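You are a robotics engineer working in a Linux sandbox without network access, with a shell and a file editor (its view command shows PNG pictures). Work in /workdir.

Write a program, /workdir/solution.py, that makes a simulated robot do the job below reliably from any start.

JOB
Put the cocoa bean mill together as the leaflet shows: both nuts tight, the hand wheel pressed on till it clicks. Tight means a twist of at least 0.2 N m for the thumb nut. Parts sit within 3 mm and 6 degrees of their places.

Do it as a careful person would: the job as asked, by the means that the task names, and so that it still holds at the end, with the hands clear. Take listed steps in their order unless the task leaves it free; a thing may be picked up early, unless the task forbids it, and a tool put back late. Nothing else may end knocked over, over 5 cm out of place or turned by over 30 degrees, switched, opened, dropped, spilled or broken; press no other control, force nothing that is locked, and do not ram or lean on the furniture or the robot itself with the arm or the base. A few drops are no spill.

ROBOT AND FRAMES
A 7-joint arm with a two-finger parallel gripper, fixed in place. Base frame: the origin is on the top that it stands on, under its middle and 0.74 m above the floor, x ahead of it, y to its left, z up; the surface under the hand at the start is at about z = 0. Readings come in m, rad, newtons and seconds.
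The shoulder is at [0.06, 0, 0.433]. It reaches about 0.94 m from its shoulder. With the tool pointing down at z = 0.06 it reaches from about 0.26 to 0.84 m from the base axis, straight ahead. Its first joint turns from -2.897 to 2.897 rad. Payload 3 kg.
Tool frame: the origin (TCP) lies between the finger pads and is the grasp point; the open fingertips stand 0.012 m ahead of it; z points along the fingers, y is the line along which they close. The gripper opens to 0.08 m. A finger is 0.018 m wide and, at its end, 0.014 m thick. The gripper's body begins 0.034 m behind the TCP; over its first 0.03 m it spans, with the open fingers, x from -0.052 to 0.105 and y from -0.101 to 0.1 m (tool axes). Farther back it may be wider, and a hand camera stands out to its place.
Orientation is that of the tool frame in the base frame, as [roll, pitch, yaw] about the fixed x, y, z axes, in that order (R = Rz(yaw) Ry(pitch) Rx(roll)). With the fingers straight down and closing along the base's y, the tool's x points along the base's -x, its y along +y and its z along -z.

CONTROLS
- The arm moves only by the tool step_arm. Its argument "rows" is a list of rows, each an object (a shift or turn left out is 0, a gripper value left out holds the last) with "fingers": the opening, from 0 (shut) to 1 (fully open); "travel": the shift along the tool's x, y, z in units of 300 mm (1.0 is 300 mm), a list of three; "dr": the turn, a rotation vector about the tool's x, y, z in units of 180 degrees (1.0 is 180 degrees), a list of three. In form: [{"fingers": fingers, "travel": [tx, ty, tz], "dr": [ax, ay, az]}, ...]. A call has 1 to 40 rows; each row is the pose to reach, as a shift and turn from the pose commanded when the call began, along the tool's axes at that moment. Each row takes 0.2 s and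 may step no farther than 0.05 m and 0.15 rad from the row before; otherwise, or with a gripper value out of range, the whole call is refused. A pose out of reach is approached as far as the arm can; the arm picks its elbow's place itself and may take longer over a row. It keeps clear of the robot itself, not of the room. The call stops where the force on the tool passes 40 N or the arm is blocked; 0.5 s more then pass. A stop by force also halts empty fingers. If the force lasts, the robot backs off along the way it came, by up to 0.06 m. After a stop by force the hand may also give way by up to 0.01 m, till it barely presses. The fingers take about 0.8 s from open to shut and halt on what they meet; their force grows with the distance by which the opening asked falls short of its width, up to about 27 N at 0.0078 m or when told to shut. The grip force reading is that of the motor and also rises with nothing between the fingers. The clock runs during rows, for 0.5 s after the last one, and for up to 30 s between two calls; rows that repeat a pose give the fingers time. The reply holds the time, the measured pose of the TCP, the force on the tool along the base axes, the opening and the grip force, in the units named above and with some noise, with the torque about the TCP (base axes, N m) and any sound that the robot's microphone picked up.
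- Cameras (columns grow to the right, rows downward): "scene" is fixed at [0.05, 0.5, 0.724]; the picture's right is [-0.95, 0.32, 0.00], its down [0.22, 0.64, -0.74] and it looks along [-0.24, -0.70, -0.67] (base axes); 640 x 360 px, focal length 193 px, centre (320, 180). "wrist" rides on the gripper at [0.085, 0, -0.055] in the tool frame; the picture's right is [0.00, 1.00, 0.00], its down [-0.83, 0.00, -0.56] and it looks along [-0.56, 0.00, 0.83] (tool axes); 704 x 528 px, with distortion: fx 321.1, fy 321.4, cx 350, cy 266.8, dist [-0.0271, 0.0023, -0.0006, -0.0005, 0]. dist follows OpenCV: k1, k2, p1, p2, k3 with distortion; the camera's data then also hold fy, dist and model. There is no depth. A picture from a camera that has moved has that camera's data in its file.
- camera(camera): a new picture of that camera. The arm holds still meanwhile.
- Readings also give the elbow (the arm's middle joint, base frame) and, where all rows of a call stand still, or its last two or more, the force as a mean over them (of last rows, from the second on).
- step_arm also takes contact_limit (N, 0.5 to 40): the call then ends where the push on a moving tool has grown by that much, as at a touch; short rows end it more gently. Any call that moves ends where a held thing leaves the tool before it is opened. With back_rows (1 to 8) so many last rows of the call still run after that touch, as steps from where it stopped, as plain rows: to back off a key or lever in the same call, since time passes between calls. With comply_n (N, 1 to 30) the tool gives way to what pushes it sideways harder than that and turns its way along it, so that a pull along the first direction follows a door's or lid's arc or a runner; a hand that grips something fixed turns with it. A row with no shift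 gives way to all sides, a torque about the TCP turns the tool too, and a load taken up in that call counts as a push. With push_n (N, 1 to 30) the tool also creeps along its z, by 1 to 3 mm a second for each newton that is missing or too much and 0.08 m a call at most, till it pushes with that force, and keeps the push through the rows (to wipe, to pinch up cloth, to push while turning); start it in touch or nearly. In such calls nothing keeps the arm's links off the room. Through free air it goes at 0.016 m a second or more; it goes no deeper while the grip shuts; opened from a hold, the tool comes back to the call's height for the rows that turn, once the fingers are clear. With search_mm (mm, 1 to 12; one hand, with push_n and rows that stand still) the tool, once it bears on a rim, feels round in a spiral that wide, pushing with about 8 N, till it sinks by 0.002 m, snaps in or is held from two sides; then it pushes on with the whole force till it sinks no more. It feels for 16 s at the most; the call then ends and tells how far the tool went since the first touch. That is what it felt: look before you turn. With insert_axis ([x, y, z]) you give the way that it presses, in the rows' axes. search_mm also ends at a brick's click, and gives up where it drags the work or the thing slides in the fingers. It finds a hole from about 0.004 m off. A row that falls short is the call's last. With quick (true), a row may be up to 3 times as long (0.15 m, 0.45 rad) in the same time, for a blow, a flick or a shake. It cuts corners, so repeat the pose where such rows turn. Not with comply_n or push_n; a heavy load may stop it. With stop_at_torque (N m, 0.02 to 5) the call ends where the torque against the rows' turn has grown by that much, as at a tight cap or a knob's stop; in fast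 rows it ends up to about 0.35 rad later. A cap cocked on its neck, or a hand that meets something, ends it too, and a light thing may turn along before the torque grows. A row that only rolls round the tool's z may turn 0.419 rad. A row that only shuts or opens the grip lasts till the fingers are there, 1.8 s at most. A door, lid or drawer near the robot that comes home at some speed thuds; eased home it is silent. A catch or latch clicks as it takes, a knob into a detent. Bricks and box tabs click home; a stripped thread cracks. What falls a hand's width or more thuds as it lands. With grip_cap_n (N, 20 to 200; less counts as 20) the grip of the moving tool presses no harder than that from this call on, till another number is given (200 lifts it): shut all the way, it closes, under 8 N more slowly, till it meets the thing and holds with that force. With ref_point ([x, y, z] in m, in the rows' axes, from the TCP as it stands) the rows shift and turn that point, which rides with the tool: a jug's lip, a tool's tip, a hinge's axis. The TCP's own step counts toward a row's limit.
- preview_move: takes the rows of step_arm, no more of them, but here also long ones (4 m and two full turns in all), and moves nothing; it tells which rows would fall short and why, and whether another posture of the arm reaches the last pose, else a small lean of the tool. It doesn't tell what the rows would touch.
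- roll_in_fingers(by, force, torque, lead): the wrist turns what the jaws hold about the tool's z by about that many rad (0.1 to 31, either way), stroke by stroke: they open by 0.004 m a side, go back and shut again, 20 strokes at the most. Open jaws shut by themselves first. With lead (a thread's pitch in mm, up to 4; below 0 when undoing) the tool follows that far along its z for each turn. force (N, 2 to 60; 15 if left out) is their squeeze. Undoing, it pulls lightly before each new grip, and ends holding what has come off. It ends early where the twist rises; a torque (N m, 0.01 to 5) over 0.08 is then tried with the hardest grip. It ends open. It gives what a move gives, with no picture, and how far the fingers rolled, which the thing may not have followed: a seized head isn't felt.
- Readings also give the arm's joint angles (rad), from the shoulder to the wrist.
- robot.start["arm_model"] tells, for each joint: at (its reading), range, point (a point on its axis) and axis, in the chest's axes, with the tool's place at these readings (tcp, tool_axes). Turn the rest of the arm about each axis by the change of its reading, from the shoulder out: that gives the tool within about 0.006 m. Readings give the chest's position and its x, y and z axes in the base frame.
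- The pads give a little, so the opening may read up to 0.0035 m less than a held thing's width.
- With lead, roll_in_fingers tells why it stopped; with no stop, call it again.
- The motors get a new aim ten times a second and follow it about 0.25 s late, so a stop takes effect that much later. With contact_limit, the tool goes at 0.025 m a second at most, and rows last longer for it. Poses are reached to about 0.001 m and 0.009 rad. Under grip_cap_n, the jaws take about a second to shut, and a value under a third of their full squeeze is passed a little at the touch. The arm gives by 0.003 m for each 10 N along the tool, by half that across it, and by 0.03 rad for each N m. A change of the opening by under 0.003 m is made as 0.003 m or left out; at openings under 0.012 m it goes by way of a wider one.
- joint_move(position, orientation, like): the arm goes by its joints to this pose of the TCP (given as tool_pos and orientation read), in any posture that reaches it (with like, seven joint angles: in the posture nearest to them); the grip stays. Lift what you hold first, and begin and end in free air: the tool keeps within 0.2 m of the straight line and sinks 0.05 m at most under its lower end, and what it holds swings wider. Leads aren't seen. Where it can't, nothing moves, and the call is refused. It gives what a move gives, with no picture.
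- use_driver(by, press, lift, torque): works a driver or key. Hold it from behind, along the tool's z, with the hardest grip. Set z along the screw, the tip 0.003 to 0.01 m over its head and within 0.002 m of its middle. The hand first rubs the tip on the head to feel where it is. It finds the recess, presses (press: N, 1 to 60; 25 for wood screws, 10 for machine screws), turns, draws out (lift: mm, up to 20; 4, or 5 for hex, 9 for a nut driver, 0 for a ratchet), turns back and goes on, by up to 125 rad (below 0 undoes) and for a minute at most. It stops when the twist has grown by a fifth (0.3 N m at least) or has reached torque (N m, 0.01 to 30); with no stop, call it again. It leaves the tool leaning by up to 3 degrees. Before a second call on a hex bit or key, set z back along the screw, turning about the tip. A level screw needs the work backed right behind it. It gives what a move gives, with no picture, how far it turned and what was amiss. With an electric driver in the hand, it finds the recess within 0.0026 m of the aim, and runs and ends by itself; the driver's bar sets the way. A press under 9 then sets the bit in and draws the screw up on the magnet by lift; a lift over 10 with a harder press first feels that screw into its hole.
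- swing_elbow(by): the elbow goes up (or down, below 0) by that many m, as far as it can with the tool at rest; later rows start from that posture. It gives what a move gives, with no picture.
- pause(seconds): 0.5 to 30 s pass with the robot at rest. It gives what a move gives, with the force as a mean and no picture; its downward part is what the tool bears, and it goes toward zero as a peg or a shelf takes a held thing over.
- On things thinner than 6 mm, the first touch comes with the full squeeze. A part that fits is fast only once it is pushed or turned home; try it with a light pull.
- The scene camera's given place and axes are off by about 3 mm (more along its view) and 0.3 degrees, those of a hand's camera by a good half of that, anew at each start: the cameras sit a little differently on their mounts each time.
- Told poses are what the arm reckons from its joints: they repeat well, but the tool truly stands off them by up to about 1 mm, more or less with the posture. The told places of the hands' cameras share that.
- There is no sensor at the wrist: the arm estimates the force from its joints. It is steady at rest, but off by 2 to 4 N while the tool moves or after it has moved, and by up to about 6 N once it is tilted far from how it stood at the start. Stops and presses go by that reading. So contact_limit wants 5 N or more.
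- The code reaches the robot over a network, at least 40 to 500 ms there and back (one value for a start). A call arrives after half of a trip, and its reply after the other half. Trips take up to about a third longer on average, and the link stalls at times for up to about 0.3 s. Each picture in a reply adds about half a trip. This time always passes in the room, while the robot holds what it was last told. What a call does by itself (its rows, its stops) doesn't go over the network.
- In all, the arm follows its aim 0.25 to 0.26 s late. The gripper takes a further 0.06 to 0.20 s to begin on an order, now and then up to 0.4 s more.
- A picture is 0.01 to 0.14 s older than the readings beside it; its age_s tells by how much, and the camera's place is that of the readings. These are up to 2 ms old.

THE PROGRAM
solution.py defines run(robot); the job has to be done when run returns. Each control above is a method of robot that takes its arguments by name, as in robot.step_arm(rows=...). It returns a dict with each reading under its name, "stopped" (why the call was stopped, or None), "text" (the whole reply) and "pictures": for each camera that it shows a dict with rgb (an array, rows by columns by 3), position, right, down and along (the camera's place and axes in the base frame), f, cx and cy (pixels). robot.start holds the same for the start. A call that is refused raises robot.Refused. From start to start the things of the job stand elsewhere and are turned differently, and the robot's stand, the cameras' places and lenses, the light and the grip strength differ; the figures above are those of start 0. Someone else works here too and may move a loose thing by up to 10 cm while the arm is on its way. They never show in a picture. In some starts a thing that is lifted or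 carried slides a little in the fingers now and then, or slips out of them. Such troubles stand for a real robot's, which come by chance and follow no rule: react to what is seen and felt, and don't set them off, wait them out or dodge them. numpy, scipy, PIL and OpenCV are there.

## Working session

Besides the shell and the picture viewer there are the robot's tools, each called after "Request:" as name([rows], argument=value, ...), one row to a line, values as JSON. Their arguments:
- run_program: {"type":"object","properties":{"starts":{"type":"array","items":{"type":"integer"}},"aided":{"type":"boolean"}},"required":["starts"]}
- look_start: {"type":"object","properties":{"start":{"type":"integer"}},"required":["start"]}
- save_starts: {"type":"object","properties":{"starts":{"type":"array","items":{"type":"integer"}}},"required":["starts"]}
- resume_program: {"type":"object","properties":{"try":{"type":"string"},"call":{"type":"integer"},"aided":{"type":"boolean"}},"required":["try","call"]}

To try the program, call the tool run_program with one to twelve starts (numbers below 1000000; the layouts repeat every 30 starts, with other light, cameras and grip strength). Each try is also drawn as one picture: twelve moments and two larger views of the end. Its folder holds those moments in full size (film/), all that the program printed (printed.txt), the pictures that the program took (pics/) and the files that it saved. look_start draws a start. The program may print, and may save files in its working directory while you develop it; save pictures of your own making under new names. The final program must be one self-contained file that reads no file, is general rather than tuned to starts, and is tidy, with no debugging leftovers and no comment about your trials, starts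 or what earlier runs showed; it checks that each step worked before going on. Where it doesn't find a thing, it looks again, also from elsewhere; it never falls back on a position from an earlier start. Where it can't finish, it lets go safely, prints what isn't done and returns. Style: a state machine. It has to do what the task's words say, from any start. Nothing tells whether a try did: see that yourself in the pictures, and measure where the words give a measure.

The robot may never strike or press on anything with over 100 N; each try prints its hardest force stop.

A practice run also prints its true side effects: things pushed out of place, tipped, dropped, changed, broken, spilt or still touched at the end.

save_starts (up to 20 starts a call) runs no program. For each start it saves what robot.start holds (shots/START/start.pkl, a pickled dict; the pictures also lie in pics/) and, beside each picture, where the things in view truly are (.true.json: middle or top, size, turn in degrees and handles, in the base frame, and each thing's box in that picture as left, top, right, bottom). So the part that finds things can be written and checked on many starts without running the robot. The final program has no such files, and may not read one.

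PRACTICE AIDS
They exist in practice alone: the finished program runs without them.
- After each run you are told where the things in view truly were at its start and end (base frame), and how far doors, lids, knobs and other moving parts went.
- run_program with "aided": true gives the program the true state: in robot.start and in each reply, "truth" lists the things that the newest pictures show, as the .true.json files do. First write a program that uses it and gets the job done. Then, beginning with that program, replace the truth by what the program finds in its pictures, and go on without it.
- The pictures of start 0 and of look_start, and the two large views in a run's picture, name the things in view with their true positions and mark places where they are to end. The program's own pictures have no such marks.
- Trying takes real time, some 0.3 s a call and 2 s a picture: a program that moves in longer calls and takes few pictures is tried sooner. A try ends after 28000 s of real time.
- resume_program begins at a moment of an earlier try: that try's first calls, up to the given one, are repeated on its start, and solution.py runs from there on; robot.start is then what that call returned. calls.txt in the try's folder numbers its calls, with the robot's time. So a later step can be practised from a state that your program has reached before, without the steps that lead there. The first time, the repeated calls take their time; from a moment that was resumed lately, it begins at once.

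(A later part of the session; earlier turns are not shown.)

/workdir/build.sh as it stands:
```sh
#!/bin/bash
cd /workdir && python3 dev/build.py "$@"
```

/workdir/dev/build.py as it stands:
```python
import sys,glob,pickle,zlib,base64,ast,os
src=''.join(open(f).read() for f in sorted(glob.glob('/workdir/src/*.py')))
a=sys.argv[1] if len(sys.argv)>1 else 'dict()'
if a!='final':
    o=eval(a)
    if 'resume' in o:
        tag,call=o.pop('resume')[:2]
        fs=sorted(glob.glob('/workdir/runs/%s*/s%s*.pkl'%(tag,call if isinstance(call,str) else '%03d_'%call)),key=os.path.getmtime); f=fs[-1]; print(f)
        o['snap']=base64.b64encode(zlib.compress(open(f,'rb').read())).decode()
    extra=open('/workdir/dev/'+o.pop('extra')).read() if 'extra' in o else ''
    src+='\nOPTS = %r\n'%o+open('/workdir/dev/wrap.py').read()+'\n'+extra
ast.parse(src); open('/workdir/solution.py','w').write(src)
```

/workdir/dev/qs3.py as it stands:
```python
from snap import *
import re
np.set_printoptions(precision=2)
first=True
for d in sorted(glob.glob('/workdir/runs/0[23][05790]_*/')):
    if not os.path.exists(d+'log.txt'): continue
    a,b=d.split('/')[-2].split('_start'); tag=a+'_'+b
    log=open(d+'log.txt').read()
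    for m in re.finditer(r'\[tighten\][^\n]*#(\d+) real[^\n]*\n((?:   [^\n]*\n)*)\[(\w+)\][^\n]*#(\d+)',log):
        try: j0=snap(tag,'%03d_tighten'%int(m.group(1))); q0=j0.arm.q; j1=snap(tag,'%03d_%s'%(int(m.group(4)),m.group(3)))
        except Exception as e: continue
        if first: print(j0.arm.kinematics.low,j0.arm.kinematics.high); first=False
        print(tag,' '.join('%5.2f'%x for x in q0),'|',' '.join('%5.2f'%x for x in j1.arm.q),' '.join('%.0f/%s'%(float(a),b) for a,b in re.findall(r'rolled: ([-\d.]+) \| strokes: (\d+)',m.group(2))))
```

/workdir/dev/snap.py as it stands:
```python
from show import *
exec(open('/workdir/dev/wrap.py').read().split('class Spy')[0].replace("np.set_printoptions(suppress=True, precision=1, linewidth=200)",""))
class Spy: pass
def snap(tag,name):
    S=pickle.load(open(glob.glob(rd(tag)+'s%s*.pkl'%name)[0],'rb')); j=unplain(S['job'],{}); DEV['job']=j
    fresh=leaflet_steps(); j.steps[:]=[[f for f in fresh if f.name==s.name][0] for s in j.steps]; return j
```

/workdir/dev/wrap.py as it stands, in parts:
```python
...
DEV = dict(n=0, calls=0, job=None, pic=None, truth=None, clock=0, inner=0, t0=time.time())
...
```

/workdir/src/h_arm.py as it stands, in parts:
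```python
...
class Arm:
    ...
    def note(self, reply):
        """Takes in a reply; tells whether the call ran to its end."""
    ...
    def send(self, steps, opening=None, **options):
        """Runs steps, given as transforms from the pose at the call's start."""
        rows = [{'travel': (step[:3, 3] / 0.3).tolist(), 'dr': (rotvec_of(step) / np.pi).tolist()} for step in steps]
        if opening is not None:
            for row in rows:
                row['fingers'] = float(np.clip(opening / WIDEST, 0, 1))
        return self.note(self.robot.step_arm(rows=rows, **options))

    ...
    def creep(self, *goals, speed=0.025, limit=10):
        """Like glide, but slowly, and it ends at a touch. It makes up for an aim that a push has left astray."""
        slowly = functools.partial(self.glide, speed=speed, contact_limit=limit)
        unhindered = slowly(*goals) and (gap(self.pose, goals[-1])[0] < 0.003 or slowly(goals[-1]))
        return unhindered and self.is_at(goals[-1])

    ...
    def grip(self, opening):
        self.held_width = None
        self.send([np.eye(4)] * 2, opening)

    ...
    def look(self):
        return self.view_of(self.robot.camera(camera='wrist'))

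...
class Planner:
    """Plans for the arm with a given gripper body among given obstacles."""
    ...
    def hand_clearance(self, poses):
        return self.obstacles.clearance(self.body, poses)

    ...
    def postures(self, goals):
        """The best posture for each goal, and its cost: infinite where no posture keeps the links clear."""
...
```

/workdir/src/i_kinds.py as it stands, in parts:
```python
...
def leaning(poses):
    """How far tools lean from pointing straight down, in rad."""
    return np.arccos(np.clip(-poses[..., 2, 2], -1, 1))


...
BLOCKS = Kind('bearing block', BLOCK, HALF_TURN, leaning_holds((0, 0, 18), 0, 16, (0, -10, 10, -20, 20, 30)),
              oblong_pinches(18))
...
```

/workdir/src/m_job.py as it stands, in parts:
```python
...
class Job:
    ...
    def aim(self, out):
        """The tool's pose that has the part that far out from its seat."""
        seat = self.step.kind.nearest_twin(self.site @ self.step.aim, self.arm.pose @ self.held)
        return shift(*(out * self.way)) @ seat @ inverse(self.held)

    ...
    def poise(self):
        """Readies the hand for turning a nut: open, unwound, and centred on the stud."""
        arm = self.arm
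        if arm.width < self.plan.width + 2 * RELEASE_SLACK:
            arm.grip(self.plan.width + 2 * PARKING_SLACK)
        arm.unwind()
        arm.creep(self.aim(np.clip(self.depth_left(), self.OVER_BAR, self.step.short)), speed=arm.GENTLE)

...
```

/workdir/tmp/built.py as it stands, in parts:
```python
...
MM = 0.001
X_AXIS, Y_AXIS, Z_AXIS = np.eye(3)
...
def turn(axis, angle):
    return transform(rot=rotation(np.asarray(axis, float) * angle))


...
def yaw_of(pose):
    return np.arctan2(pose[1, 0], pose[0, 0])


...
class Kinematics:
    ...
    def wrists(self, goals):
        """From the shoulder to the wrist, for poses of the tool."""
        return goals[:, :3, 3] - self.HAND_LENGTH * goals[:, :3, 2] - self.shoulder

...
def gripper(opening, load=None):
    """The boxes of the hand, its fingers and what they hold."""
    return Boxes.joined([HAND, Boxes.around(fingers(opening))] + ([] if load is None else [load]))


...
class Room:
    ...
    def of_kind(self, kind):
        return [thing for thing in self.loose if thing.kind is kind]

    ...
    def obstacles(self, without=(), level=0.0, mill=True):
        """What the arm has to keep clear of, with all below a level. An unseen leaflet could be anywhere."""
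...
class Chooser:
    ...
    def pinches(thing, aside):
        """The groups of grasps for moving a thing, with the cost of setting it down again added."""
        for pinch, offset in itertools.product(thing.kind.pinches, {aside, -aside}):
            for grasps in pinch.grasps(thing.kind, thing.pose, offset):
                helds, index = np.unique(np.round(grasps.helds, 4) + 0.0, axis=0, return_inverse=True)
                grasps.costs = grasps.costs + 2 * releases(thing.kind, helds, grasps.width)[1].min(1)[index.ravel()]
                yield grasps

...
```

View /workdir/runs/035_start147/film.png

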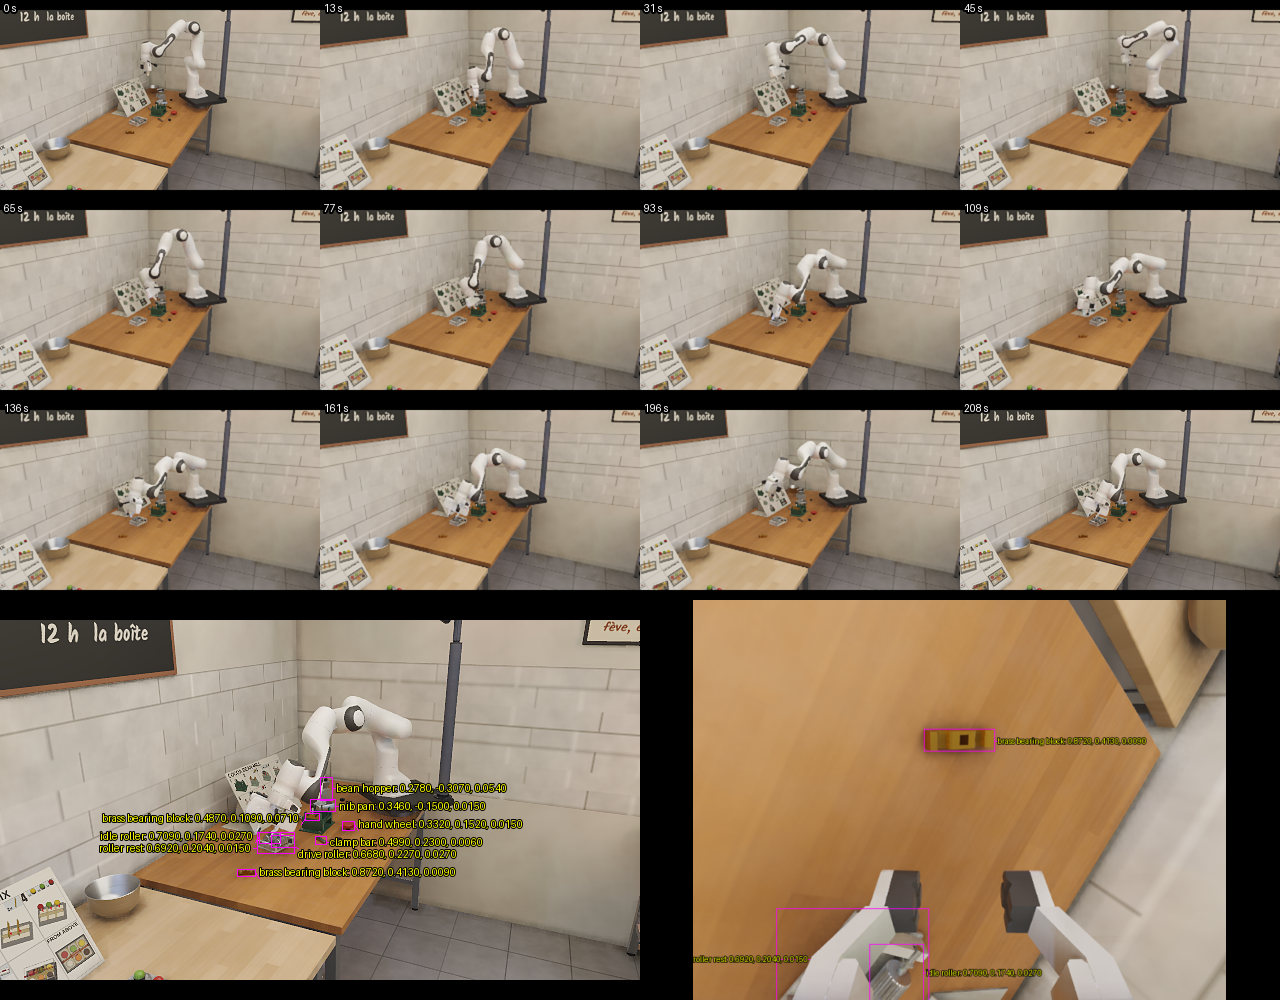

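```bash
cd /workdir/dev && export OMP_NUM_THREADS=1 OPENBLAS_NUM_THREADS=1; cat > far1.py <<'E'
from snap import *
np.set_printoptions(precision=3, suppress=True, linewidth=200)
j=snap('035_147','071_choose'); c=j.chooser; kin=j.arm.kinematics
t=j.room.of_kind(BLOCKS)[0]; print(t.middle, kin.shoulder)
obst=j.room.obstacles([t])
for g in c.pinches(t,0.0):
    pl=Planner(j.arm,gripper(g.opening),obst)
    d=np.linalg.norm(kin.wrists(g.works),axis=1)
    ok=np.flatnonzero((d<0.815))
    if not len(ok): print('w%.0f o%.0f n%d'%(g.width/MM,g.opening/MM,len(d)),'min wrist %.3f'%d.min()); continue
    q,cost=pl.postures(g.works[ok]); room=pl.hand_clearance(g.works[ok])
    good=np.isfinite(cost)
    print('w%.0f o%.0f n%d'%(g.width/MM,g.opening/MM,len(d)),'min wrist %.3f'%d.min(),len(ok),'IK',good.sum(),'finite cost',np.isfinite(g.costs[ok][good]).sum(),'room',room[good][:5],'d',d[ok][good][:5], 'lean',np.degrees(leaning(g.works[ok][good]))[:5])
    if good.any(): print('    ',q[good][0])
E
python3 far1.py
```

```text
[0.873 0.412 0.008] [0.06  0.    0.433]
w16 o28 n304 min wrist 0.843
w16 o22 n304 min wrist 0.843
w16 o33 n304 min wrist 0.878
w16 o27 n290 min wrist 0.878
w16 o33 n304 min wrist 0.816
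w16 o27 n290 min wrist 0.816
w16 o41 n258 min wrist 0.913
w16 o35 n138 min wrist 0.913
w16 o41 n258 min wrist 0.803 11 IK 0 finite cost 0 room [] d [] lean []
w16 o35 n138 min wrist 0.804 6 IK 0 finite cost 0 room [] d [] lean []
w66 o78 n286 min wrist 0.859
w66 o72 n286 min wrist 0.859
w66 o79 n286 min wrist 0.830
w66 o79 n286 min wrist 0.894
w16 o28 n564 min wrist 0.827
w16 o22 n564 min wrist 0.827
w16 o33 n564 min wrist 0.862
w16 o27 n502 min wrist 0.862
w16 o33 n564 min wrist 0.800 21 IK 0 finite cost 0 room [] d [] lean []
w16 o27 n502 min wrist 0.800 19 IK 0 finite cost 0 room [] d [] lean []
w16 o41 n548 min wrist 0.896
w16 o35 n336 min wrist 0.896
w16 o41 n548 min wrist 0.783 31 IK 0 finite cost 0 room [] d [] lean []
w16 o35 n336 min wrist 0.783 21 IK 0 finite cost 0 room [] d [] lean []
```

```bash
cd /workdir/dev && export OMP_NUM_THREADS=1 OPENBLAS_NUM_THREADS=1; sed -i "s#0\[23\]\[05790\]_\*/'#'+sys.argv[1]+'_*/'#" qs3.py; python3 qs3.py 035; cd ..; grep -B14 -A12 'the fingers missed' runs/035_start152/log.txt | cut -c1-220; grep -B16 -A22 'does not go in' runs/035_start154/log.txt | cut -c1-260
```

```text
[-2.81 -1.68 -2.81  0.53 -2.81 -0.53 -3.6 ] [2.81 1.68 2.81 2.98 2.81 3.07 2.03]
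035_143 -0.49  0.56 -0.03  2.23  0.04  0.36  0.84 | -0.52  0.57 -0.01  2.23  0.02  0.34 -0.64 19/7 18/7 1/2
035_143 -0.77  0.44  0.09  2.50 -0.20  0.23 -0.31 | -0.48  0.45 -0.11  2.51  0.26  0.18 -0.38 19/7 18/7 5/4
035_146 -0.39  0.47 -0.01  2.45 -0.02  0.23 -1.34 | -0.43  0.48  0.02  2.45 -0.03  0.21 -0.68 19/7 18/7 7/6
035_146 -0.52  0.62  0.04  2.12 -0.08  0.41 -0.68 | -0.46  0.63 -0.01  2.11  0.00  0.41 -0.60 19/7 18/7 0/2
035_148 -0.39  0.46 -0.01  2.45  0.03  0.23 -1.39 |  0.48  0.68 -0.73  2.35  1.08  0.49 -0.78 19/7 18/7 7/8
035_148 -0.41  0.62 -0.06  2.12  0.08  0.41 -0.96 | -0.47  0.63  0.00  2.11 -0.01  0.40 -0.68 19/7 18/7 1/2
035_149 -1.19  0.47  0.06  2.43 -0.11  0.24 -1.03 | -0.87  0.50 -0.18  2.41  0.37  0.24 -0.69 19/7 18/7 1/2
035_149 -1.20  0.62  0.00  2.10 -0.02  0.42 -0.65 | -0.98  0.65 -0.19  2.09  0.28  0.41 -0.68 19/7 18/7 3/5
035_150 -0.35  0.38  0.10  2.65 -0.25  0.11 -0.80 | -0.22  0.39  0.02  2.65 -0.04  0.10 -0.48 19/7 18/7 0/2
035_150 -0.41  0.50  0.07  2.37 -0.16  0.27 -0.29 | -0.37  0.51  0.04  2.37 -0.09  0.26 -0.73 19/7 18/7 6/6
035_151  0.68  0.43 -0.07  2.53  0.17  0.18  1.24 |  0.33  0.46  0.18  2.51 -0.42  0.20 -0.62 19/7 18/7 1/2
035_151  0.42  0.59  0.17  2.19 -0.25  0.38 -0.51 |  0.32  0.62  0.25  2.18 -0.39  0.39 -0.67 19/7 18/7 1/2
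035_152  0.77  0.34 -0.08  2.77  0.71  0.04  1.12 |  0.51  0.34 -0.01  2.82 -0.10 -0.01 -0.19 18/7 18/7 1/3
035_152  0.46  0.44  0.09  2.52 -0.23  0.18 -0.03 |  0.35  0.46  0.16  2.50 -0.36  0.20 -0.55 19/7 18/7 0/2
035_153  0.70  0.45 -0.05  2.49  0.10  0.21 -1.02 |  0.46  0.47  0.12  2.49 -0.24  0.20 -0.56 19/7 18/7 0/2
035_153  0.45  0.58  0.06  2.20 -0.11  0.37 -0.44 |  0.27  0.60  0.21  2.19 -0.34  0.38 -0.51 19/7 18/7 11/6
035_154  1.06  0.47  0.04  2.44 -0.04  0.24  0.97 |  0.93  0.49  0.14  2.43 -0.27  0.24 -0.64 19/7 19/7 1/2
035_154  1.01  0.35  0.00  2.72  0.10  0.08  0.38 |  0.80  0.38  0.09  2.70 -0.44  0.07 -0.54 19/7 18/7 1/2
035_155  1.29  0.61 -0.09  2.13  0.16  0.41  1.07 |  0.96  0.64  0.20  2.12 -0.30  0.42 -0.58 19/7 18/7 0/2
035_155  1.16  0.46 -0.04  2.46  0.07  0.22  0.18 |  0.90  0.48  0.15  2.45 -0.29  0.23 -0.52 19/7 18/7 0/2
035_156  0.77  0.45 -0.10  2.49  0.22  0.20 -1.28 |  0.40  0.47  0.17  2.48 -0.35  0.21 -0.39 19/7 18/7 11/8
035_156  0.56  0.58 -0.04  2.20  0.07  0.37  0.46 |  0.24  0.61  0.23  2.19 -0.35  0.38 -0.65 19/7 18/7 1/2
   #230 step_arm  -> [ 51.3  -0.2 140. ] F[-1.4 -1.4 -1.6] w38.4 
   #231 joint_move  -> [204.4  90.1 181.7] F[-0.8 -0.1 -0.5] w38.4 
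   #232 joint_move  -> [204.   89.6 141.5] F[ 0.3 -0.9  0.7] w38.4 
   #233 pause  -> [203.8  89.5 141.6] F[ 0.4 -0.8  0.5] w38.4 
   p046 see_thing 0.88 n79 at [203.7  89.6   0. ] moved [-0.2 -0.2  0. ] rot [ 0.  0. -0.]
   p046 see_thing 0.88 n79 at [203.7  89.6   0.1] moved [-0.   0.   0.1] rot [-0.  0. -0.]
   #235 step_arm {'contact_limit': 10} -> [204.4  89.8  46.7] F[ 2.  -0.6  1.3] w38.4 
   #236 pause  -> [204.4  90.   46.5] F[ 1.9 -1.1  1.3] w38.4 
   p047 see_thing 0.87 n132 at [203.8  89.3   0. ] moved [ 0.1 -0.3  0. ] rot [ 0.   0.  -0.1]
   p047 see_thing 0.88 n132 at [203.7  89.6   0.3] moved [-0.1  0.3  0.3] rot [-0. -0. -0.]
[pick] left thumb nut t=382 #237 real 422 
   #238 step_arm {'contact_limit': 8} -> [203.   90.   16.3] F[ 1.  -0.4  2.2] w38.4 
   #239 step_arm  -> [203.   89.9  16.3] F[ 1.  -0.4  2.3] w0.0 
   #240 step_arm  -> [203.   89.9  16.2] F[ 1.  -0.4  2.2] w39.0 
[back_off] left thumb nut t=388 #240 real 426 the fingers missed the part
[mislay] left thumb nut t=388 #240 real 426 
   #241 step_arm  -> [203.5  89.8  46.7] F[-0.5 -0.4 -2.9] w39.0 
   #242 step_arm  -> [203.2  88.5 141.2] F[-0.7 -0.5 -2.1] w39.0 
[search] left thumb nut t=391 #242 real 428 
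   #243 joint_move  -> [203.7  27.5 320.6] F[ 1.2 -1.2 -0.6] w39.0 
   #244 pause  -> [203.8  27.5 320.5] F[ 1.  -1.4  0. ] w39.0 
   leads ['[272.8 124.7   8.8]']
[inspect] left thumb nut t=394 #245 real 432 
   #246 joint_move  -> [270.3  37.8 157.3] F[ 1.7 -1.6  0.6] w39.0 
   #247 pause  -> [270.2  37.8 157.5] F[ 1.7 -1.6  0.6] w39.0 
   #249 joint_move  -> [321.4 156.8 169.9] F[ 0.3 -1.  -0.1] w39.0 
   #250 pause  -> [321.7 156.5 170.8] F[ 0.2 -0.9 -0.3] w39.0 
   #418 joint_move  -> [ -0.1   0.1 269.2] F[ 1.9 -0.3 -0.7] w12.1 
   #419 step_arm  -> [ -0.3  -0.1 229. ] F[ 1.3  0.  -1. ] w12.1 
   #420 step_arm {'contact_limit': 10} -> [  0.5   0.7 203.6] F[ 1.4 -1.2 -1.4] w12.1 
[line_up] bean hopper t=973 #420 real 1116 
   #421 step_arm {'contact_limit': 10} -> [ -0.3  -0.2 203.8] F[ 1.5  0.  -0.9] w12.1 
   #422 pause  -> [ -0.1  -0.3 204.2] F[ 1.2  0.  -0.8] w12.1 
   p078 see_held 0.69 n752 at [-52.7  -0.8  91.7] moved [ 0.1 -0.8  1. ] rot [0.3 0.5 0.2]
   p078 see_mill 0.70 n294 at [0.3 0.5 0. ] moved [0.3 0.5 0. ] rot [ 0.  -0.   0.1]
   #424 step_arm {'contact_limit': 10} -> [  1.5   0.7 195.3] F[ 2.3 -0.2  0. ] w12.1 
   #425 pause  -> [  1.4   0.7 195.5] F[ 2.3 -0.2  0. ] w12.1 
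   p079 see_held 0.66 n752 at [-52.6  -1.   91.7] moved [ 0.  -0.2 -0.1] rot [ 0.1 -0.   0.1]
   p079 see_mill 0.65 n280 at [ 0.4  0.5 -0. ] moved [ 0.1  0.  -0. ] rot [ 0. -0. -0.]
[insert] bean hopper t=978 #426 real 1125 
   #427 step_arm {'contact_limit': 10} -> [  0.5   1.8 166.3] F[ 1.2 -0.2 -1.6] w12.1 stopped in row 16: TOUCH
   #428 step_arm {'push_n': 10, 'search_mm': 3, 'insert_axis': [-0.486, 0.001, 0.874]} -> [  3.6   0.7 160.6] F[ 1.9 -0.7  5. ] w12.1 the tool went since the first touch: [-0.0004, -0.003, -0.0055]
   depth left 11.1
[back_out] bean hopper t=1000 #428 real 1156 the part does not go in
   #429 step_arm  -> [  4.3   0.4 202.6] F[ 1.3  0.5 -1.5] w12.1 
[line_up] bean hopper t=1001 #429 real 1158 
   #430 step_arm {'contact_limit': 10} -> [  0.2  -0.4 204.5] F[ 0.5 -0.2 -1.1] w12.1 
   #431 pause  -> [  0.3  -0.4 204.5] F[ 0.6 -0.1 -1. ] w12.1 
   p080 see_held 0.75 n642 at [-62.7  -0.6  85. ] moved [-10.1   0.4  -6.7] rot [-0.3 -6.6 -0. ]
   p080 see_mill 0.69 n320 at [ 0.4  0.4 -0.1] moved [-0.  -0.  -0.1] rot [0. 0. 0.]
   #433 step_arm {'contact_limit': 10} -> [  1.2   1.4 195.3] F[ 0.  -1.1 -1.4] w12.1 
   #434 pause  -> [  1.2   1.5 195.5] F[ 0.4 -1.4 -1.2] w12.1 
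   p081 see_held 0.74 n644 at [-62.6  -0.7  85.1] moved [ 0.1 -0.1  0.1] rot [ 0.1  0.1 -0. ]
   p081 see_mill 0.61 n301 at [ 0.4  0.5 -0. ] moved [0.1 0.1 0.1] rot [0. 0. 0.]
[insert] bean hopper t=1006 #435 real 1167 
   #436 step_arm {'contact_limit': 10} -> [  0.9   1.  149.5] F[0.  0.  4.9] w12.1 
   depth left -0.1
[release] bean hopper t=1012 #436 real 1173 
   #437 step_arm  -> [  1.1   1.  149.7] F[1.4 0.3 1.8] w16.9 
[check] bean hopper t=1013 #437 real 1175 
   #438 pause  -> [  1.1   1.  149.7] F[1.5 0.2 1.8] w16.9 
   p082 see_mill 0.59 n323 at [0.3 0.4 0.1] moved [-0.2 -0.1  0.1] rot [0. 0. 0.]
   p082 see_on_mill 0.69 n667 at [ 0.9  0.8 43.3] moved [ 0.6  0.3 -0.7] rot [ 0.2 -0.4 -0.1]
[next_step] bean hopper t=1014 #439 real 1177 
   #440 step_arm  -> [  1.8   0.9 202.5] F[0.8 0.7 1.4] w16.9 
   #441 step_arm  -> [ -0.2  -0.7 229.8] F[ 0.8 -1.7  0.4] w16.9 
```

```bash
cd /workdir && grep -A22 '^\[tighten\]' runs/035_start153/log.txt | cut -c1-250 | head -24;  cat > dev/x_roll.py <<'E'
def _exp(self):
    arm, plan = self.arm, self.plan
    np.set_printoptions(precision=3)
    def tell(tag):
        r = arm.robot.pause(seconds=0.5); arm.note(r)
        arm.look()
        nuts = [t for t in (DEV['truth'] or []) if 'nut' in str(t.get('name')) and t['centre'][2] > 0.05]
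        print('>>', tag, 'M', r['moment'], 'grip', r['grip_force'], 'w %.1f' % (arm.width * 1000), 'yaw %.1f' % np.degrees(yaw_of(arm.pose)), [(t['centre'][2], t['yaw']) for t in nuts])
    self.held = plan.held
    tell('start')
    arm.send([turn(Z_AXIS, -0.1)]); tell('free back')
    arm.send([turn(Z_AXIS, 0.1)]); tell('free forth')
    arm.grip(0.0); tell('shut')
    for i in range(16):
        arm.send([turn(Z_AXIS, a) for a in np.linspace(0, np.radians(1.5), 4)[1:]])
        tell('twist')
    arm.grip(0.04); tell('open')
Job.exp = _exp
E
ls runs/035_start153 | grep tighten
```

```text
[tighten] left thumb nut t=344 #225 real 409 
   #226 step_arm  -> [-51.1  -0.7 115.7] F[ 0.8  0.8 -0.4] w34.3 
   #227 step_arm  -> [-50.9  -0.6 114.1] F[ 0.2  1.2 -0.5] w34.3 
   #228 step_arm {'contact_limit': 10} -> [-51.3   0.4 114.2] F[ 0.8  0.2 -0.6] w34.3 
   #229 step_arm  -> [-51.    0.3 114.2] F[ 2.  -0.2 -0.9] w25.9 
   #230 roll_in_fingers {'by': 31, 'force': 15, 'torque': 0.35, 'lead': 1.25} -> [-50.8   0.3 110.3] F[ 2.4 -0.8 -0.8] w40.7 fingers rolled: 19.024 | strokes: 7
   #231 step_arm  -> [-50.1   1.  111.2] F[ 1.2  0.5 -1.4] w40.7 
   #232 step_arm {'contact_limit': 10} -> [-51.3  -0.2 111.2] F[ 2.2  1.1 -0.7] w40.7 
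   #233 roll_in_fingers {'by': 31, 'force': 15, 'torque': 0.35, 'lead': 1.25} -> [-51.3  -0.2 107.2] F[ 0.3  0.5 -0.6] w41.4 fingers rolled: 18.5 | strokes: 7
   #234 step_arm  -> [-51.7  -0.5 107.5] F[ 0.4  0.3 -1.7] w41.4 
   #235 step_arm {'contact_limit': 10} -> [-50.8   0.5 111.4] F[ 1.1  1.  -2.7] w41.4 
   #236 roll_in_fingers {'by': 31, 'force': 15, 'torque': 0.35, 'lead': 1.25} -> [-50.1   0.7 111.1] F[ 1.3  0.1 -1.7] w38.6 fingers rolled: 0.192 | strokes: 2 | stopped: the twist at the wrist rose to the torque asked for
   #237 step_arm  -> [-50.5   0.9 110.8] F[ 0.8  0.3 -1.3] w38.6 
   #238 step_arm {'contact_limit': 10} -> [-50.5   0.2 111. ] F[ 0.9  1.  -1.7] w38.6 
   #239 pause  -> [-50.4   0.2 111.4] F[ 1.1  0.4 -1.7] w38.6 
   p046 see_mill 0.61 n1549 at [ 0.2 -0.1 -0.2] moved [ 0.1 -0.   0.4] rot [0.  0.1 0. ]
   p046 see_on_mill 0.62 n172 at [-50.7  -0.2  92.3] moved [ 0.1 -0.2  0.6] rot [ 0.2  0.  -0. ]
[next_step] left thumb nut t=499 #240 real 571 
   #241 step_arm  -> [-50.4  -0.6 138.8] F[ 1.4  0.7 -3.5] w38.6 
   #242 step_arm  -> [-51.    0.7 140.7] F[ 1.6  0.9 -3. ] w38.6 
[choose] right thumb nut t=502 #242 real 572 
   plan thumb nut at [201.9  88.9   0. ] tilt 0 w27 o39 lean 0 cost 0.8 -> mill [ 51.    0.  116.3] lean 0 cost 0.0
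[approach] right thumb nut t=502 #242 real 572 
--
s225_tighten.pkl
s262_tighten.pkl
```

```bash
cd /workdir && ./build.sh "dict(verbose=0, limit=2400, resume=('035_start153','225_tighten'), renote=1, state='exp', extra='x_roll.py')"
```

```text
/workdir/runs/035_start153/s225_tighten.pkl
```

Request:
resume_program(try="035_start153", call=238, aided=true)

```text
start 153: the program ran to its end; ended at 546 s after 62 calls; force stops 0; side effects: none; picture: runs/036_start153/film.png
truly, at the start (base frame, m): brass bearing block middle [0.51, 0.41, 0.009], turned -79.0 degrees; brass bearing block middle [0.475, 0.064, 0.009], turned -8.0 degrees; drive roller middle [0.245, 0.256, 0.027], turned -97.0 degrees; bean hopper middle [0.841, 0.388, 0.054], turned -150.0 degrees; nib pan middle [0.387, 0.403, 0.015], turned 98.0 degrees; thumb nut middle [0.682, 0.357, 0.008], turned 85.0 degrees; thumb nut middle [0.53, 0.125, 0.008], turned 18.0 degrees; hand wheel middle [0.643, 0.241, 0.015], turned 138.0 degrees; roller rest middle [0.239, 0.289, 0.015], turned -7.0 degrees
truly, at the end (base frame, m): brass bearing block middle [0.532, 0.268, 0.071], turned 180.0 degrees; clamp bar middle [0.429, 0.268, 0.086], turned -1.0 degrees; brass bearing block middle [0.429, 0.268, 0.071], turned 180.0 degrees; clamp bar middle [0.531, 0.268, 0.086], turned -180.0 degrees; drive roller middle [0.489, 0.249, 0.075], turned -90.0 degrees; idle roller middle [0.48, 0.287, 0.075], turned -90.0 degrees; bean hopper middle [0.841, 0.388, 0.054], turned -150.0 degrees; nib pan middle [0.387, 0.403, 0.015], turned 98.0 degrees; thumb nut middle [0.429, 0.268, 0.099], turned -7.0 degrees; hand wheel middle [0.643, 0.241, 0.015], turned 138.0 degrees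; roller rest middle [0.239, 0.289, 0.015], turned -6.0 degrees; leaflet middle [0.5, 0.583, 0.133], turned -3.0 degrees
[_exp] left thumb nut t=0 #225 real 0
```

```bash
cd /workdir && cat runs/036_start153/log.txt | cut -c1-400
```

```text
[_exp] left thumb nut t=0 #225 real 0 
>> start M [-0.06, 0.09, -0.05] grip 0.2 w 38.6 yaw -101.4 [(0.099, 8.0)]
>> free back M [-0.21, 0.17, 0.02] grip 0.0 w 38.6 yaw -96.0 [(0.099, 8.0)]
>> free forth M [-0.13, 0.15, -0.02] grip 0.1 w 38.6 yaw -101.5 [(0.099, 8.0)]
>> shut M [-0.08, -0.13, -0.21] grip 38.8 w 24.4 yaw -101.8 [(0.099, 8.0)]
>> twist M [-0.09, 0.3, 0.07] grip 38.5 w 24.3 yaw -102.8 [(0.099, 9.0)]
>> twist M [-0.16, 0.02, 0.15] grip 39.0 w 24.3 yaw -104.1 [(0.099, 8.0)]
>> twist M [-0.2, -0.06, 0.29] grip 39.5 w 24.3 yaw -105.7 [(0.099, 7.0)]
>> twist M [0.13, 0.54, 0.26] grip 38.7 w 24.3 yaw -107.2 [(0.099, 6.0)]
>> twist M [0.13, 0.48, 0.16] grip 38.8 w 24.3 yaw -108.5 [(0.099, 5.0)]
>> twist M [0.11, 0.4, 0.39] grip 39.6 w 24.3 yaw -109.8 [(0.099, 4.0)]
>> twist M [0.2, 0.29, 0.4] grip 39.1 w 24.4 yaw -111.3 [(0.099, 3.0)]
>> twist M [-0.12, -0.07, 0.25] grip 39.4 w 24.4 yaw -113.0 [(0.099, 1.0)]
>> twist M [0.22, 0.23, 0.44] grip 39.6 w 24.4 yaw -114.3 [(0.099, 0.0)]
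>> twist M [0.28, 0.24, 0.36] grip 38.8 w 24.4 yaw -115.8 [(0.099, -1.0)]
>> twist M [-0.22, -0.1, 0.29] grip 39.3 w 24.4 yaw -117.2 [(0.099, -2.0)]
>> twist M [-0.18, -0.06, 0.28] grip 38.9 w 24.5 yaw -118.9 [(0.099, -3.0)]
>> twist M [-0.21, -0.12, 0.31] grip 39.2 w 24.5 yaw -120.2 [(0.099, -4.0)]
>> twist M [-0.24, -0.14, 0.33] grip 38.9 w 24.8 yaw -121.8 [(0.099, -5.0)]
>> twist M [-0.23, -0.08, 0.42] grip 38.5 w 24.8 yaw -123.1 [(0.099, -6.0)]
>> twist M [0.35, 0.29, 0.36] grip 39.4 w 24.9 yaw -124.9 [(0.099, -7.0)]
>> open M [0.05, 0.17, 0.01] grip 0.1 w 39.9 yaw -125.4 [(0.099, -7.0)]
```

```bash
cd /workdir && cat > dev/x_roll.py <<'E'
def _exp(self):
    arm, plan = self.arm, self.plan
    np.set_printoptions(precision=3)
    def tell(tag):
        arm.look()
        nuts = [t for t in (DEV['truth'] or []) if 'nut' in str(t.get('name')) and t['centre'][2] > 0.05]
        print('>>', tag, 'w %.1f' % (arm.width * 1000), 'yaw %.1f' % np.degrees(yaw_of(arm.pose)), [(t['centre'][2], t['yaw']) for t in nuts], arm.heard)
    self.held = plan.held
    tell('start')
    for torque in (0.35, 0.35, 0.35, 0.45, 0.45, 0.55, 0.7, 0.9, 1.2):
        r = arm.robot.roll_in_fingers(by=31, force=15, torque=torque, lead=1.25); arm.note(r)
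        self.poise()
        tell('torque %.2f' % torque)
Job.exp = _exp
E
./build.sh "dict(verbose=0, limit=2400, resume=('035_start153','225_tighten'), renote=1, state='exp', extra='x_roll.py')"
```

```text
/workdir/runs/035_start153/s225_tighten.pkl
```

Request:
resume_program(try="035_start153", call=238, aided=true)

```text
start 153: the program ran to its end; ended at 925 s after 37 calls; force stops 0; side effects: none; picture: runs/037_start153/film.png
truly, at the start (base frame, m): brass bearing block middle [0.51, 0.41, 0.009], turned -79.0 degrees; brass bearing block middle [0.475, 0.064, 0.009], turned -8.0 degrees; drive roller middle [0.245, 0.256, 0.027], turned -97.0 degrees; bean hopper middle [0.841, 0.388, 0.054], turned -150.0 degrees; nib pan middle [0.387, 0.403, 0.015], turned 98.0 degrees; thumb nut middle [0.682, 0.357, 0.008], turned 85.0 degrees; thumb nut middle [0.53, 0.125, 0.008], turned 18.0 degrees; hand wheel middle [0.643, 0.241, 0.015], turned 138.0 degrees; roller rest middle [0.239, 0.289, 0.015], turned -7.0 degrees
truly, at the end (base frame, m): brass bearing block middle [0.532, 0.268, 0.071], turned 180.0 degrees; clamp bar middle [0.429, 0.268, 0.086], turned -1.0 degrees; brass bearing block middle [0.429, 0.268, 0.071], turned 180.0 degrees; clamp bar middle [0.531, 0.268, 0.086], turned -180.0 degrees; drive roller middle [0.489, 0.249, 0.075], turned -90.0 degrees; idle roller middle [0.48, 0.287, 0.075], turned -90.0 degrees; bean hopper middle [0.841, 0.388, 0.054], turned -150.0 degrees; nib pan middle [0.387, 0.403, 0.015], turned 98.0 degrees; thumb nut middle [0.429, 0.268, 0.099], turned -7.0 degrees; hand wheel middle [0.643, 0.241, 0.015], turned 138.0 degrees; roller rest middle [0.239, 0.289,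 0.015], turned -6.0 degrees; leaflet middle [0.5, 0.583, 0.133], turned -3.0 degrees
[_exp] left thumb nut t=0 #225 real 0
```

```bash
cd /workdir && grep -v step_arm runs/037_start153/log.txt | cut -c1-400
```

```text
[_exp] left thumb nut t=0 #225 real 0 
>> start w 38.6 yaw -101.4 [(0.099, 8.0)] 
   #227 roll_in_fingers {'by': 31, 'force': 15, 'torque': 0.35, 'lead': 1.25} -> [-50.804   0.359 110.6  ] F[ 0.8  1.  -2.2] w38.5 fingers rolled: 9.39 | strokes: 6 | stopped: the twist at the wrist rose to the torque asked for
>> torque 0.35 w 38.5 yaw -130.7 [(0.099, 3.0)] 
   #231 roll_in_fingers {'by': 31, 'force': 15, 'torque': 0.35, 'lead': 1.25} -> [-51.004  -0.041 110.2  ] F[ 1.5  0.2 -1.3] w40.8 fingers rolled: 2.862 | strokes: 5 | stopped: the twist at the wrist rose to the torque asked for
>> torque 0.35 w 40.8 yaw -90.0 [(0.099, 2.0)] 
   #235 roll_in_fingers {'by': 31, 'force': 15, 'torque': 0.35, 'lead': 1.25} -> [-50.503  -0.141 109.9  ] F[ 1.5  0.2 -0.8] w41.4 fingers rolled: 8.063 | strokes: 6 | stopped: the twist at the wrist rose to the torque asked for
>> torque 0.35 w 41.4 yaw -110.7 [(0.099, 0.0)] 
   #239 roll_in_fingers {'by': 31, 'force': 15, 'torque': 0.45, 'lead': 1.25} -> [-51.003  -0.141 110.   ] F[ 2.1  0.9 -1. ] w38.5 fingers rolled: 4.206 | strokes: 5 | stopped: the twist at the wrist rose to the torque asked for
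>> torque 0.45 w 38.5 yaw -85.9 [(0.099, 0.0)] 
   #243 roll_in_fingers {'by': 31, 'force': 15, 'torque': 0.45, 'lead': 1.25} -> [-50.904  -0.041 110.5  ] F[ 0.5  0.8 -1.1] w41.0 fingers rolled: 4.485 | strokes: 4 | stopped: the twist at the wrist rose to the torque asked for
>> torque 0.45 w 41.0 yaw -98.1 [(0.099, -1.0)] 
   #247 roll_in_fingers {'by': 31, 'force': 15, 'torque': 0.55, 'lead': 1.25} -> [-50.904   0.259 111.   ] F[ 1.4  0.3 -1.2] w41.3 fingers rolled: 4.189 | strokes: 5 | stopped: the twist at the wrist rose to the torque asked for
>> torque 0.55 w 41.3 yaw -96.5 [(0.099, -4.0)] 
   #251 roll_in_fingers {'by': 31, 'force': 15, 'torque': 0.7, 'lead': 1.25} -> [-50.103  -0.341 111.   ] F[ 0.8  0.8 -1.7] w41.4 fingers rolled: 1.815 | strokes: 4 | stopped: the twist at the wrist rose to the torque asked for
>> torque 0.70 w 41.4 yaw -108.8 [(0.099, -6.0)] 
   #255 roll_in_fingers {'by': 31, 'force': 15, 'torque': 0.9, 'lead': 1.25} -> [-51.103  -0.841 110.8  ] F[ 1.6  0.3 -0.9] w39.7 fingers rolled: 11.868 | strokes: 7 | stopped: it turns too hard, or the strokes slip, at about 0.82 N m
>> torque 0.90 w 39.7 yaw -122.5 [(0.099, -7.0)] 
   #259 roll_in_fingers {'by': 31, 'force': 15, 'torque': 1.2, 'lead': 1.25} -> [-51.403  -0.841 113.3  ] F[ 1.1 -0.6 -1.6] w38.8 fingers rolled: 18.675 | strokes: 7
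>> torque 1.20 w 38.8 yaw -129.9 [(0.099, -7.0)] 
```

```bash
cd /workdir && cat > dev/x_roll.py <<'E'
def _exp(self):
    arm, plan = self.arm, self.plan
    np.set_printoptions(precision=3)
    def tell(tag):
        r = arm.robot.pause(seconds=0.5); arm.note(r)
        arm.look()
        nuts = [t for t in (DEV['truth'] or []) if 'nut' in str(t.get('name')) and t['centre'][2] > 0.05]
        print('>>', tag, 'M', r['moment'], 'F', r['wrist_force'], 'w %.1f' % (arm.width * 1000), 'yaw %.1f' % np.degrees(yaw_of(arm.pose)), [(t['centre'][2], t['yaw']) for t in nuts], arm.heard)
    self.held = plan.held
    arm.creep(self.aim(0.001))
    tell('start')
    arm.grip(0.0); tell('shut')
    for d in [-2] * 6 + [-4] * 6 + [-8] * 3 + [8] * 3 + [3] * 30:
        arm.send([turn(Z_AXIS, a) for a in np.linspace(0, np.radians(d), 5)[1:]])
        tell('twist %d' % d)
    arm.grip(0.04); tell('open')
Job.exp = _exp
E
./build.sh "dict(verbose=0, limit=2400, resume=('035_start153','225_tighten'), renote=1, state='exp', extra='x_roll.py')"
```

```text
/workdir/runs/035_start153/s225_tighten.pkl
```

Request:
resume_program(try="035_start153", call=238, aided=true)

```text
start 153: the program ran to its end; ended at 627 s after 153 calls; force stops 0; side effects: none; picture: runs/038_start153/film.png
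truly, at the start (base frame, m): brass bearing block middle [0.51, 0.41, 0.009], turned -79.0 degrees; brass bearing block middle [0.475, 0.064, 0.009], turned -8.0 degrees; drive roller middle [0.245, 0.256, 0.027], turned -97.0 degrees; bean hopper middle [0.841, 0.388, 0.054], turned -150.0 degrees; nib pan middle [0.387, 0.403, 0.015], turned 98.0 degrees; thumb nut middle [0.682, 0.357, 0.008], turned 85.0 degrees; thumb nut middle [0.53, 0.125, 0.008], turned 18.0 degrees; hand wheel middle [0.643, 0.241, 0.015], turned 138.0 degrees; roller rest middle [0.239, 0.289, 0.015], turned -7.0 degrees
truly, at the end (base frame, m): brass bearing block middle [0.532, 0.268, 0.071], turned 180.0 degrees; clamp bar middle [0.429, 0.268, 0.086], turned -1.0 degrees; brass bearing block middle [0.429, 0.268, 0.071], turned 180.0 degrees; clamp bar middle [0.531, 0.268, 0.086], turned -180.0 degrees; drive roller middle [0.489, 0.249, 0.075], turned -90.0 degrees; idle roller middle [0.48, 0.287, 0.075], turned -90.0 degrees; bean hopper middle [0.841, 0.388, 0.054], turned -150.0 degrees; nib pan middle [0.387, 0.403, 0.015], turned 98.0 degrees; thumb nut middle [0.429, 0.268, 0.099], turned -9.0 degrees; hand wheel middle [0.643, 0.241, 0.015], turned 138.0 degrees; roller rest middle [0.239, 0.289, 0.015], turned -6.0 degrees; leaflet middle [0.5, 0.583, 0.133], turned -3.0 degrees
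[_exp] left thumb nut t=0 #225 real 0
```

```bash
cd /workdir && cat runs/038_start153/log.txt | cut -c1-400
```

```text
[_exp] left thumb nut t=0 #225 real 0 
   #226 step_arm {'contact_limit': 10} -> [-50.703  -0.141 109.1  ] F[ 1.1  0.1 -1.1] w38.6 
>> start M [0.01, 0.1, 0.04] F [1.1, 0.1, -1.1] w 38.6 yaw -101.4 [(0.099, 8.0)] 
>> shut M [0.0, 0.22, -0.06] F [-1.8, 0.2, -0.3] w 24.4 yaw -101.7 [(0.099, 8.0)] 
>> twist -2 M [0.04, -0.24, -0.21] F [1.3, 0.6, -1.1] w 24.4 yaw -99.7 [(0.099, 11.0)] 
>> twist -2 M [-0.01, 0.25, -0.16] F [2.0, 0.9, -0.9] w 24.4 yaw -97.6 [(0.099, 13.0)] 
>> twist -2 M [-0.06, 0.17, -0.05] F [0.8, -0.1, -0.6] w 24.4 yaw -95.7 [(0.099, 15.0)] 
>> twist -2 M [0.11, -0.11, -0.1] F [1.5, 0.1, -0.5] w 24.4 yaw -93.7 [(0.099, 17.0)] 
>> twist -2 M [-0.05, 0.09, 0.05] F [0.6, -0.6, -0.8] w 24.4 yaw -91.6 [(0.099, 19.0)] 
>> twist -2 M [0.05, -0.06, 0.02] F [0.9, -0.7, -1.5] w 24.4 yaw -89.7 [(0.099, 21.0)] 
>> twist -4 M [-0.37, 0.17, 0.07] F [1.0, 0.4, -0.7] w 24.3 yaw -85.5 [(0.099, 26.0)] 
>> twist -4 M [-0.33, 0.2, 0.13] F [0.9, 2.0, -1.1] w 24.3 yaw -81.5 [(0.1, 30.0)] 
>> twist -4 M [-0.14, 0.31, 0.02] F [2.1, 0.1, -0.3] w 24.3 yaw -77.5 [(0.1, 34.0)] 
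>> twist -4 M [-0.11, 0.2, 0.0] F [1.0, 1.3, -0.7] w 24.3 yaw -73.6 [(0.1, 38.0)] 
>> twist -4 M [-0.03, 0.15, 0.12] F [1.5, 0.2, -1.2] w 24.3 yaw -69.6 [(0.1, 42.0)] 
>> twist -4 M [-0.13, 0.09, 0.06] F [0.6, 0.8, -1.0] w 24.3 yaw -65.6 [(0.1, 46.0)] 
>> twist -8 M [-0.01, 0.21, 0.04] F [1.9, -0.1, -1.3] w 24.3 yaw -57.5 [(0.1, 54.0)] 
>> twist -8 M [-0.1, 0.02, 0.06] F [0.3, 0.6, -0.9] w 24.3 yaw -49.5 [(0.1, 62.0)] 
>> twist -8 M [-0.03, 0.1, 0.12] F [0.7, 0.5, -1.3] w 24.3 yaw -41.6 [(0.1, 70.0)] 
>> twist 8 M [0.06, 0.25, 0.08] F [1.1, -0.1, -0.6] w 24.3 yaw -49.2 [(0.1, 62.0)] 
>> twist 8 M [0.1, 0.1, -0.02] F [-0.1, -0.3, -1.0] w 24.3 yaw -57.4 [(0.1, 54.0)] 
>> twist 8 M [-0.19, 0.03, -0.03] F [0.2, 0.3, -1.7] w 24.3 yaw -65.3 [(0.1, 46.0)] 
>> twist 3 M [-0.13, 0.07, 0.03] F [0.7, 0.5, -1.1] w 24.3 yaw -68.5 [(0.1, 43.0)] 
>> twist 3 M [-0.29, 0.22, 0.03] F [1.6, 0.3, -2.0] w 24.3 yaw -71.5 [(0.1, 40.0)] 
>> twist 3 M [0.04, 0.18, 0.07] F [0.4, 0.9, -0.3] w 24.3 yaw -74.3 [(0.1, 37.0)] 
>> twist 3 M [0.07, 0.07, 0.04] F [1.1, 1.1, -1.7] w 24.3 yaw -77.4 [(0.1, 34.0)] 
>> twist 3 M [-0.27, 0.4, 0.09] F [1.5, 2.2, -0.8] w 24.3 yaw -80.3 [(0.1, 31.0)] 
>> twist 3 M [0.11, 0.21, -0.07] F [0.9, 0.6, -0.7] w 24.3 yaw -83.4 [(0.099, 28.0)] 
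>> twist 3 M [-0.15, 0.15, 0.2] F [1.4, 0.1, -1.3] w 24.3 yaw -86.3 [(0.099, 26.0)] 
>> twist 3 M [0.11, 0.11, 0.08] F [1.6, 0.7, -1.5] w 24.3 yaw -89.2 [(0.099, 23.0)] 
>> twist 3 M [-0.28, 0.28, 0.14] F [1.5, 0.3, -0.9] w 24.3 yaw -92.5 [(0.099, 20.0)] 
>> twist 3 M [-0.19, 0.4, 0.19] F [1.2, 1.8, 0.5] w 24.3 yaw -95.2 [(0.099, 17.0)] 
>> twist 3 M [-0.03, -0.06, 0.16] F [2.3, 0.2, -1.3] w 24.3 yaw -98.1 [(0.099, 15.0)] 
>> twist 3 M [0.03, 0.44, 0.24] F [1.0, 0.3, -1.1] w 24.3 yaw -101.2 [(0.099, 12.0)] 
>> twist 3 M [-0.08, 0.17, 0.14] F [2.2, 0.4, -1.1] w 24.3 yaw -104.0 [(0.099, 9.0)] 
>> twist 3 M [-0.24, -0.11, 0.15] F [2.5, 0.6, -0.6] w 24.3 yaw -106.9 [(0.099, 7.0)] 
>> twist 3 M [0.0, 0.27, 0.1] F [0.8, 0.8, -0.1] w 24.4 yaw -110.0 [(0.099, 4.0)] 
>> twist 3 M [0.26, 0.46, 0.27] F [2.8, 3.4, -0.4] w 24.4 yaw -113.1 [(0.099, 1.0)] 
>> twist 3 M [-0.44, -0.06, 0.36] F [1.9, 1.6, -0.8] w 24.4 yaw -115.8 [(0.099, -1.0)] 
>> twist 3 M [0.03, 0.26, 0.32] F [1.7, 0.5, -1.5] w 24.5 yaw -119.0 [(0.099, -4.0)] 
>> twist 3 M [0.08, 0.2, 0.38] F [1.0, 0.0, -1.2] w 24.8 yaw -121.8 [(0.099, -5.0)] 
>> twist 3 M [0.22, 0.31, 0.19] F [2.3, 3.1, -2.0] w 24.9 yaw -124.8 [(0.099, -6.0)] 
>> twist 3 M [-0.32, -0.03, 0.36] F [0.7, 1.4, -1.6] w 25.3 yaw -128.0 [(0.099, -7.0)] 
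>> twist 3 M [-0.34, -0.02, 0.23] F [1.5, 0.1, -2.5] w 25.5 yaw -130.9 [(0.099, -7.0)] 
>> twist 3 M [-0.13, -0.04, 0.29] F [0.7, 0.9, -2.1] w 25.9 yaw -133.9 [(0.099, -8.0)] 
>> twist 3 M [-0.28, 0.18, 0.04] F [1.6, 0.2, -2.0] w 25.9 yaw -137.0 [(0.099, -8.0)] 
>> twist 3 M [-0.14, 0.01, 0.35] F [1.2, 1.4, -1.5] w 26.0 yaw -140.1 [(0.099, -8.0)] 
>> twist 3 M [-0.27, -0.12, 0.07] F [0.5, 0.5, -1.5] w 26.1 yaw -143.4 [(0.099, -8.0)] 
>> twist 3 M [-0.29, -0.11, 0.06] F [0.8, -0.8, -1.3] w 26.0 yaw -146.2 [(0.099, -9.0)] 
>> twist 3 M [0.1, 0.29, 0.01] F [0.7, -0.2, -1.3] w 25.9 yaw -149.6 [(0.099, -9.0)] 
>> twist 3 M [-0.07, 0.35, -0.07] F [1.7, 3.8, -1.1] w 25.7 yaw -152.6 [(0.099, -9.0)] 
>> twist 3 M [-0.49, -0.03, -0.17] F [1.5, 1.2, -0.5] w 25.4 yaw -155.8 [(0.099, -9.0)] 
>> open M [-0.25, 0.13, 0.01] F [1.3, 1.1, -0.5] w 40.4 yaw -155.3 [(0.099, -9.0)] 
```

```bash
cd /workdir && cat > solution.py <<'E'
def run(robot):
    r = robot.step_arm(rows=[{'fingers': 0}] * 8)
    print('GRIP', r['grip_force'])
E
grep -rh -o "grip_force[^,|]*" runs/00*/printed.txt 2>/dev/null | sort | uniq -c | sort -k3 -n | tail -5
```

```text
      2 grip_force'
      9 grip_force: 0.0
      2 grip_force: 0.1
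      1 grip_force: 0.2
```

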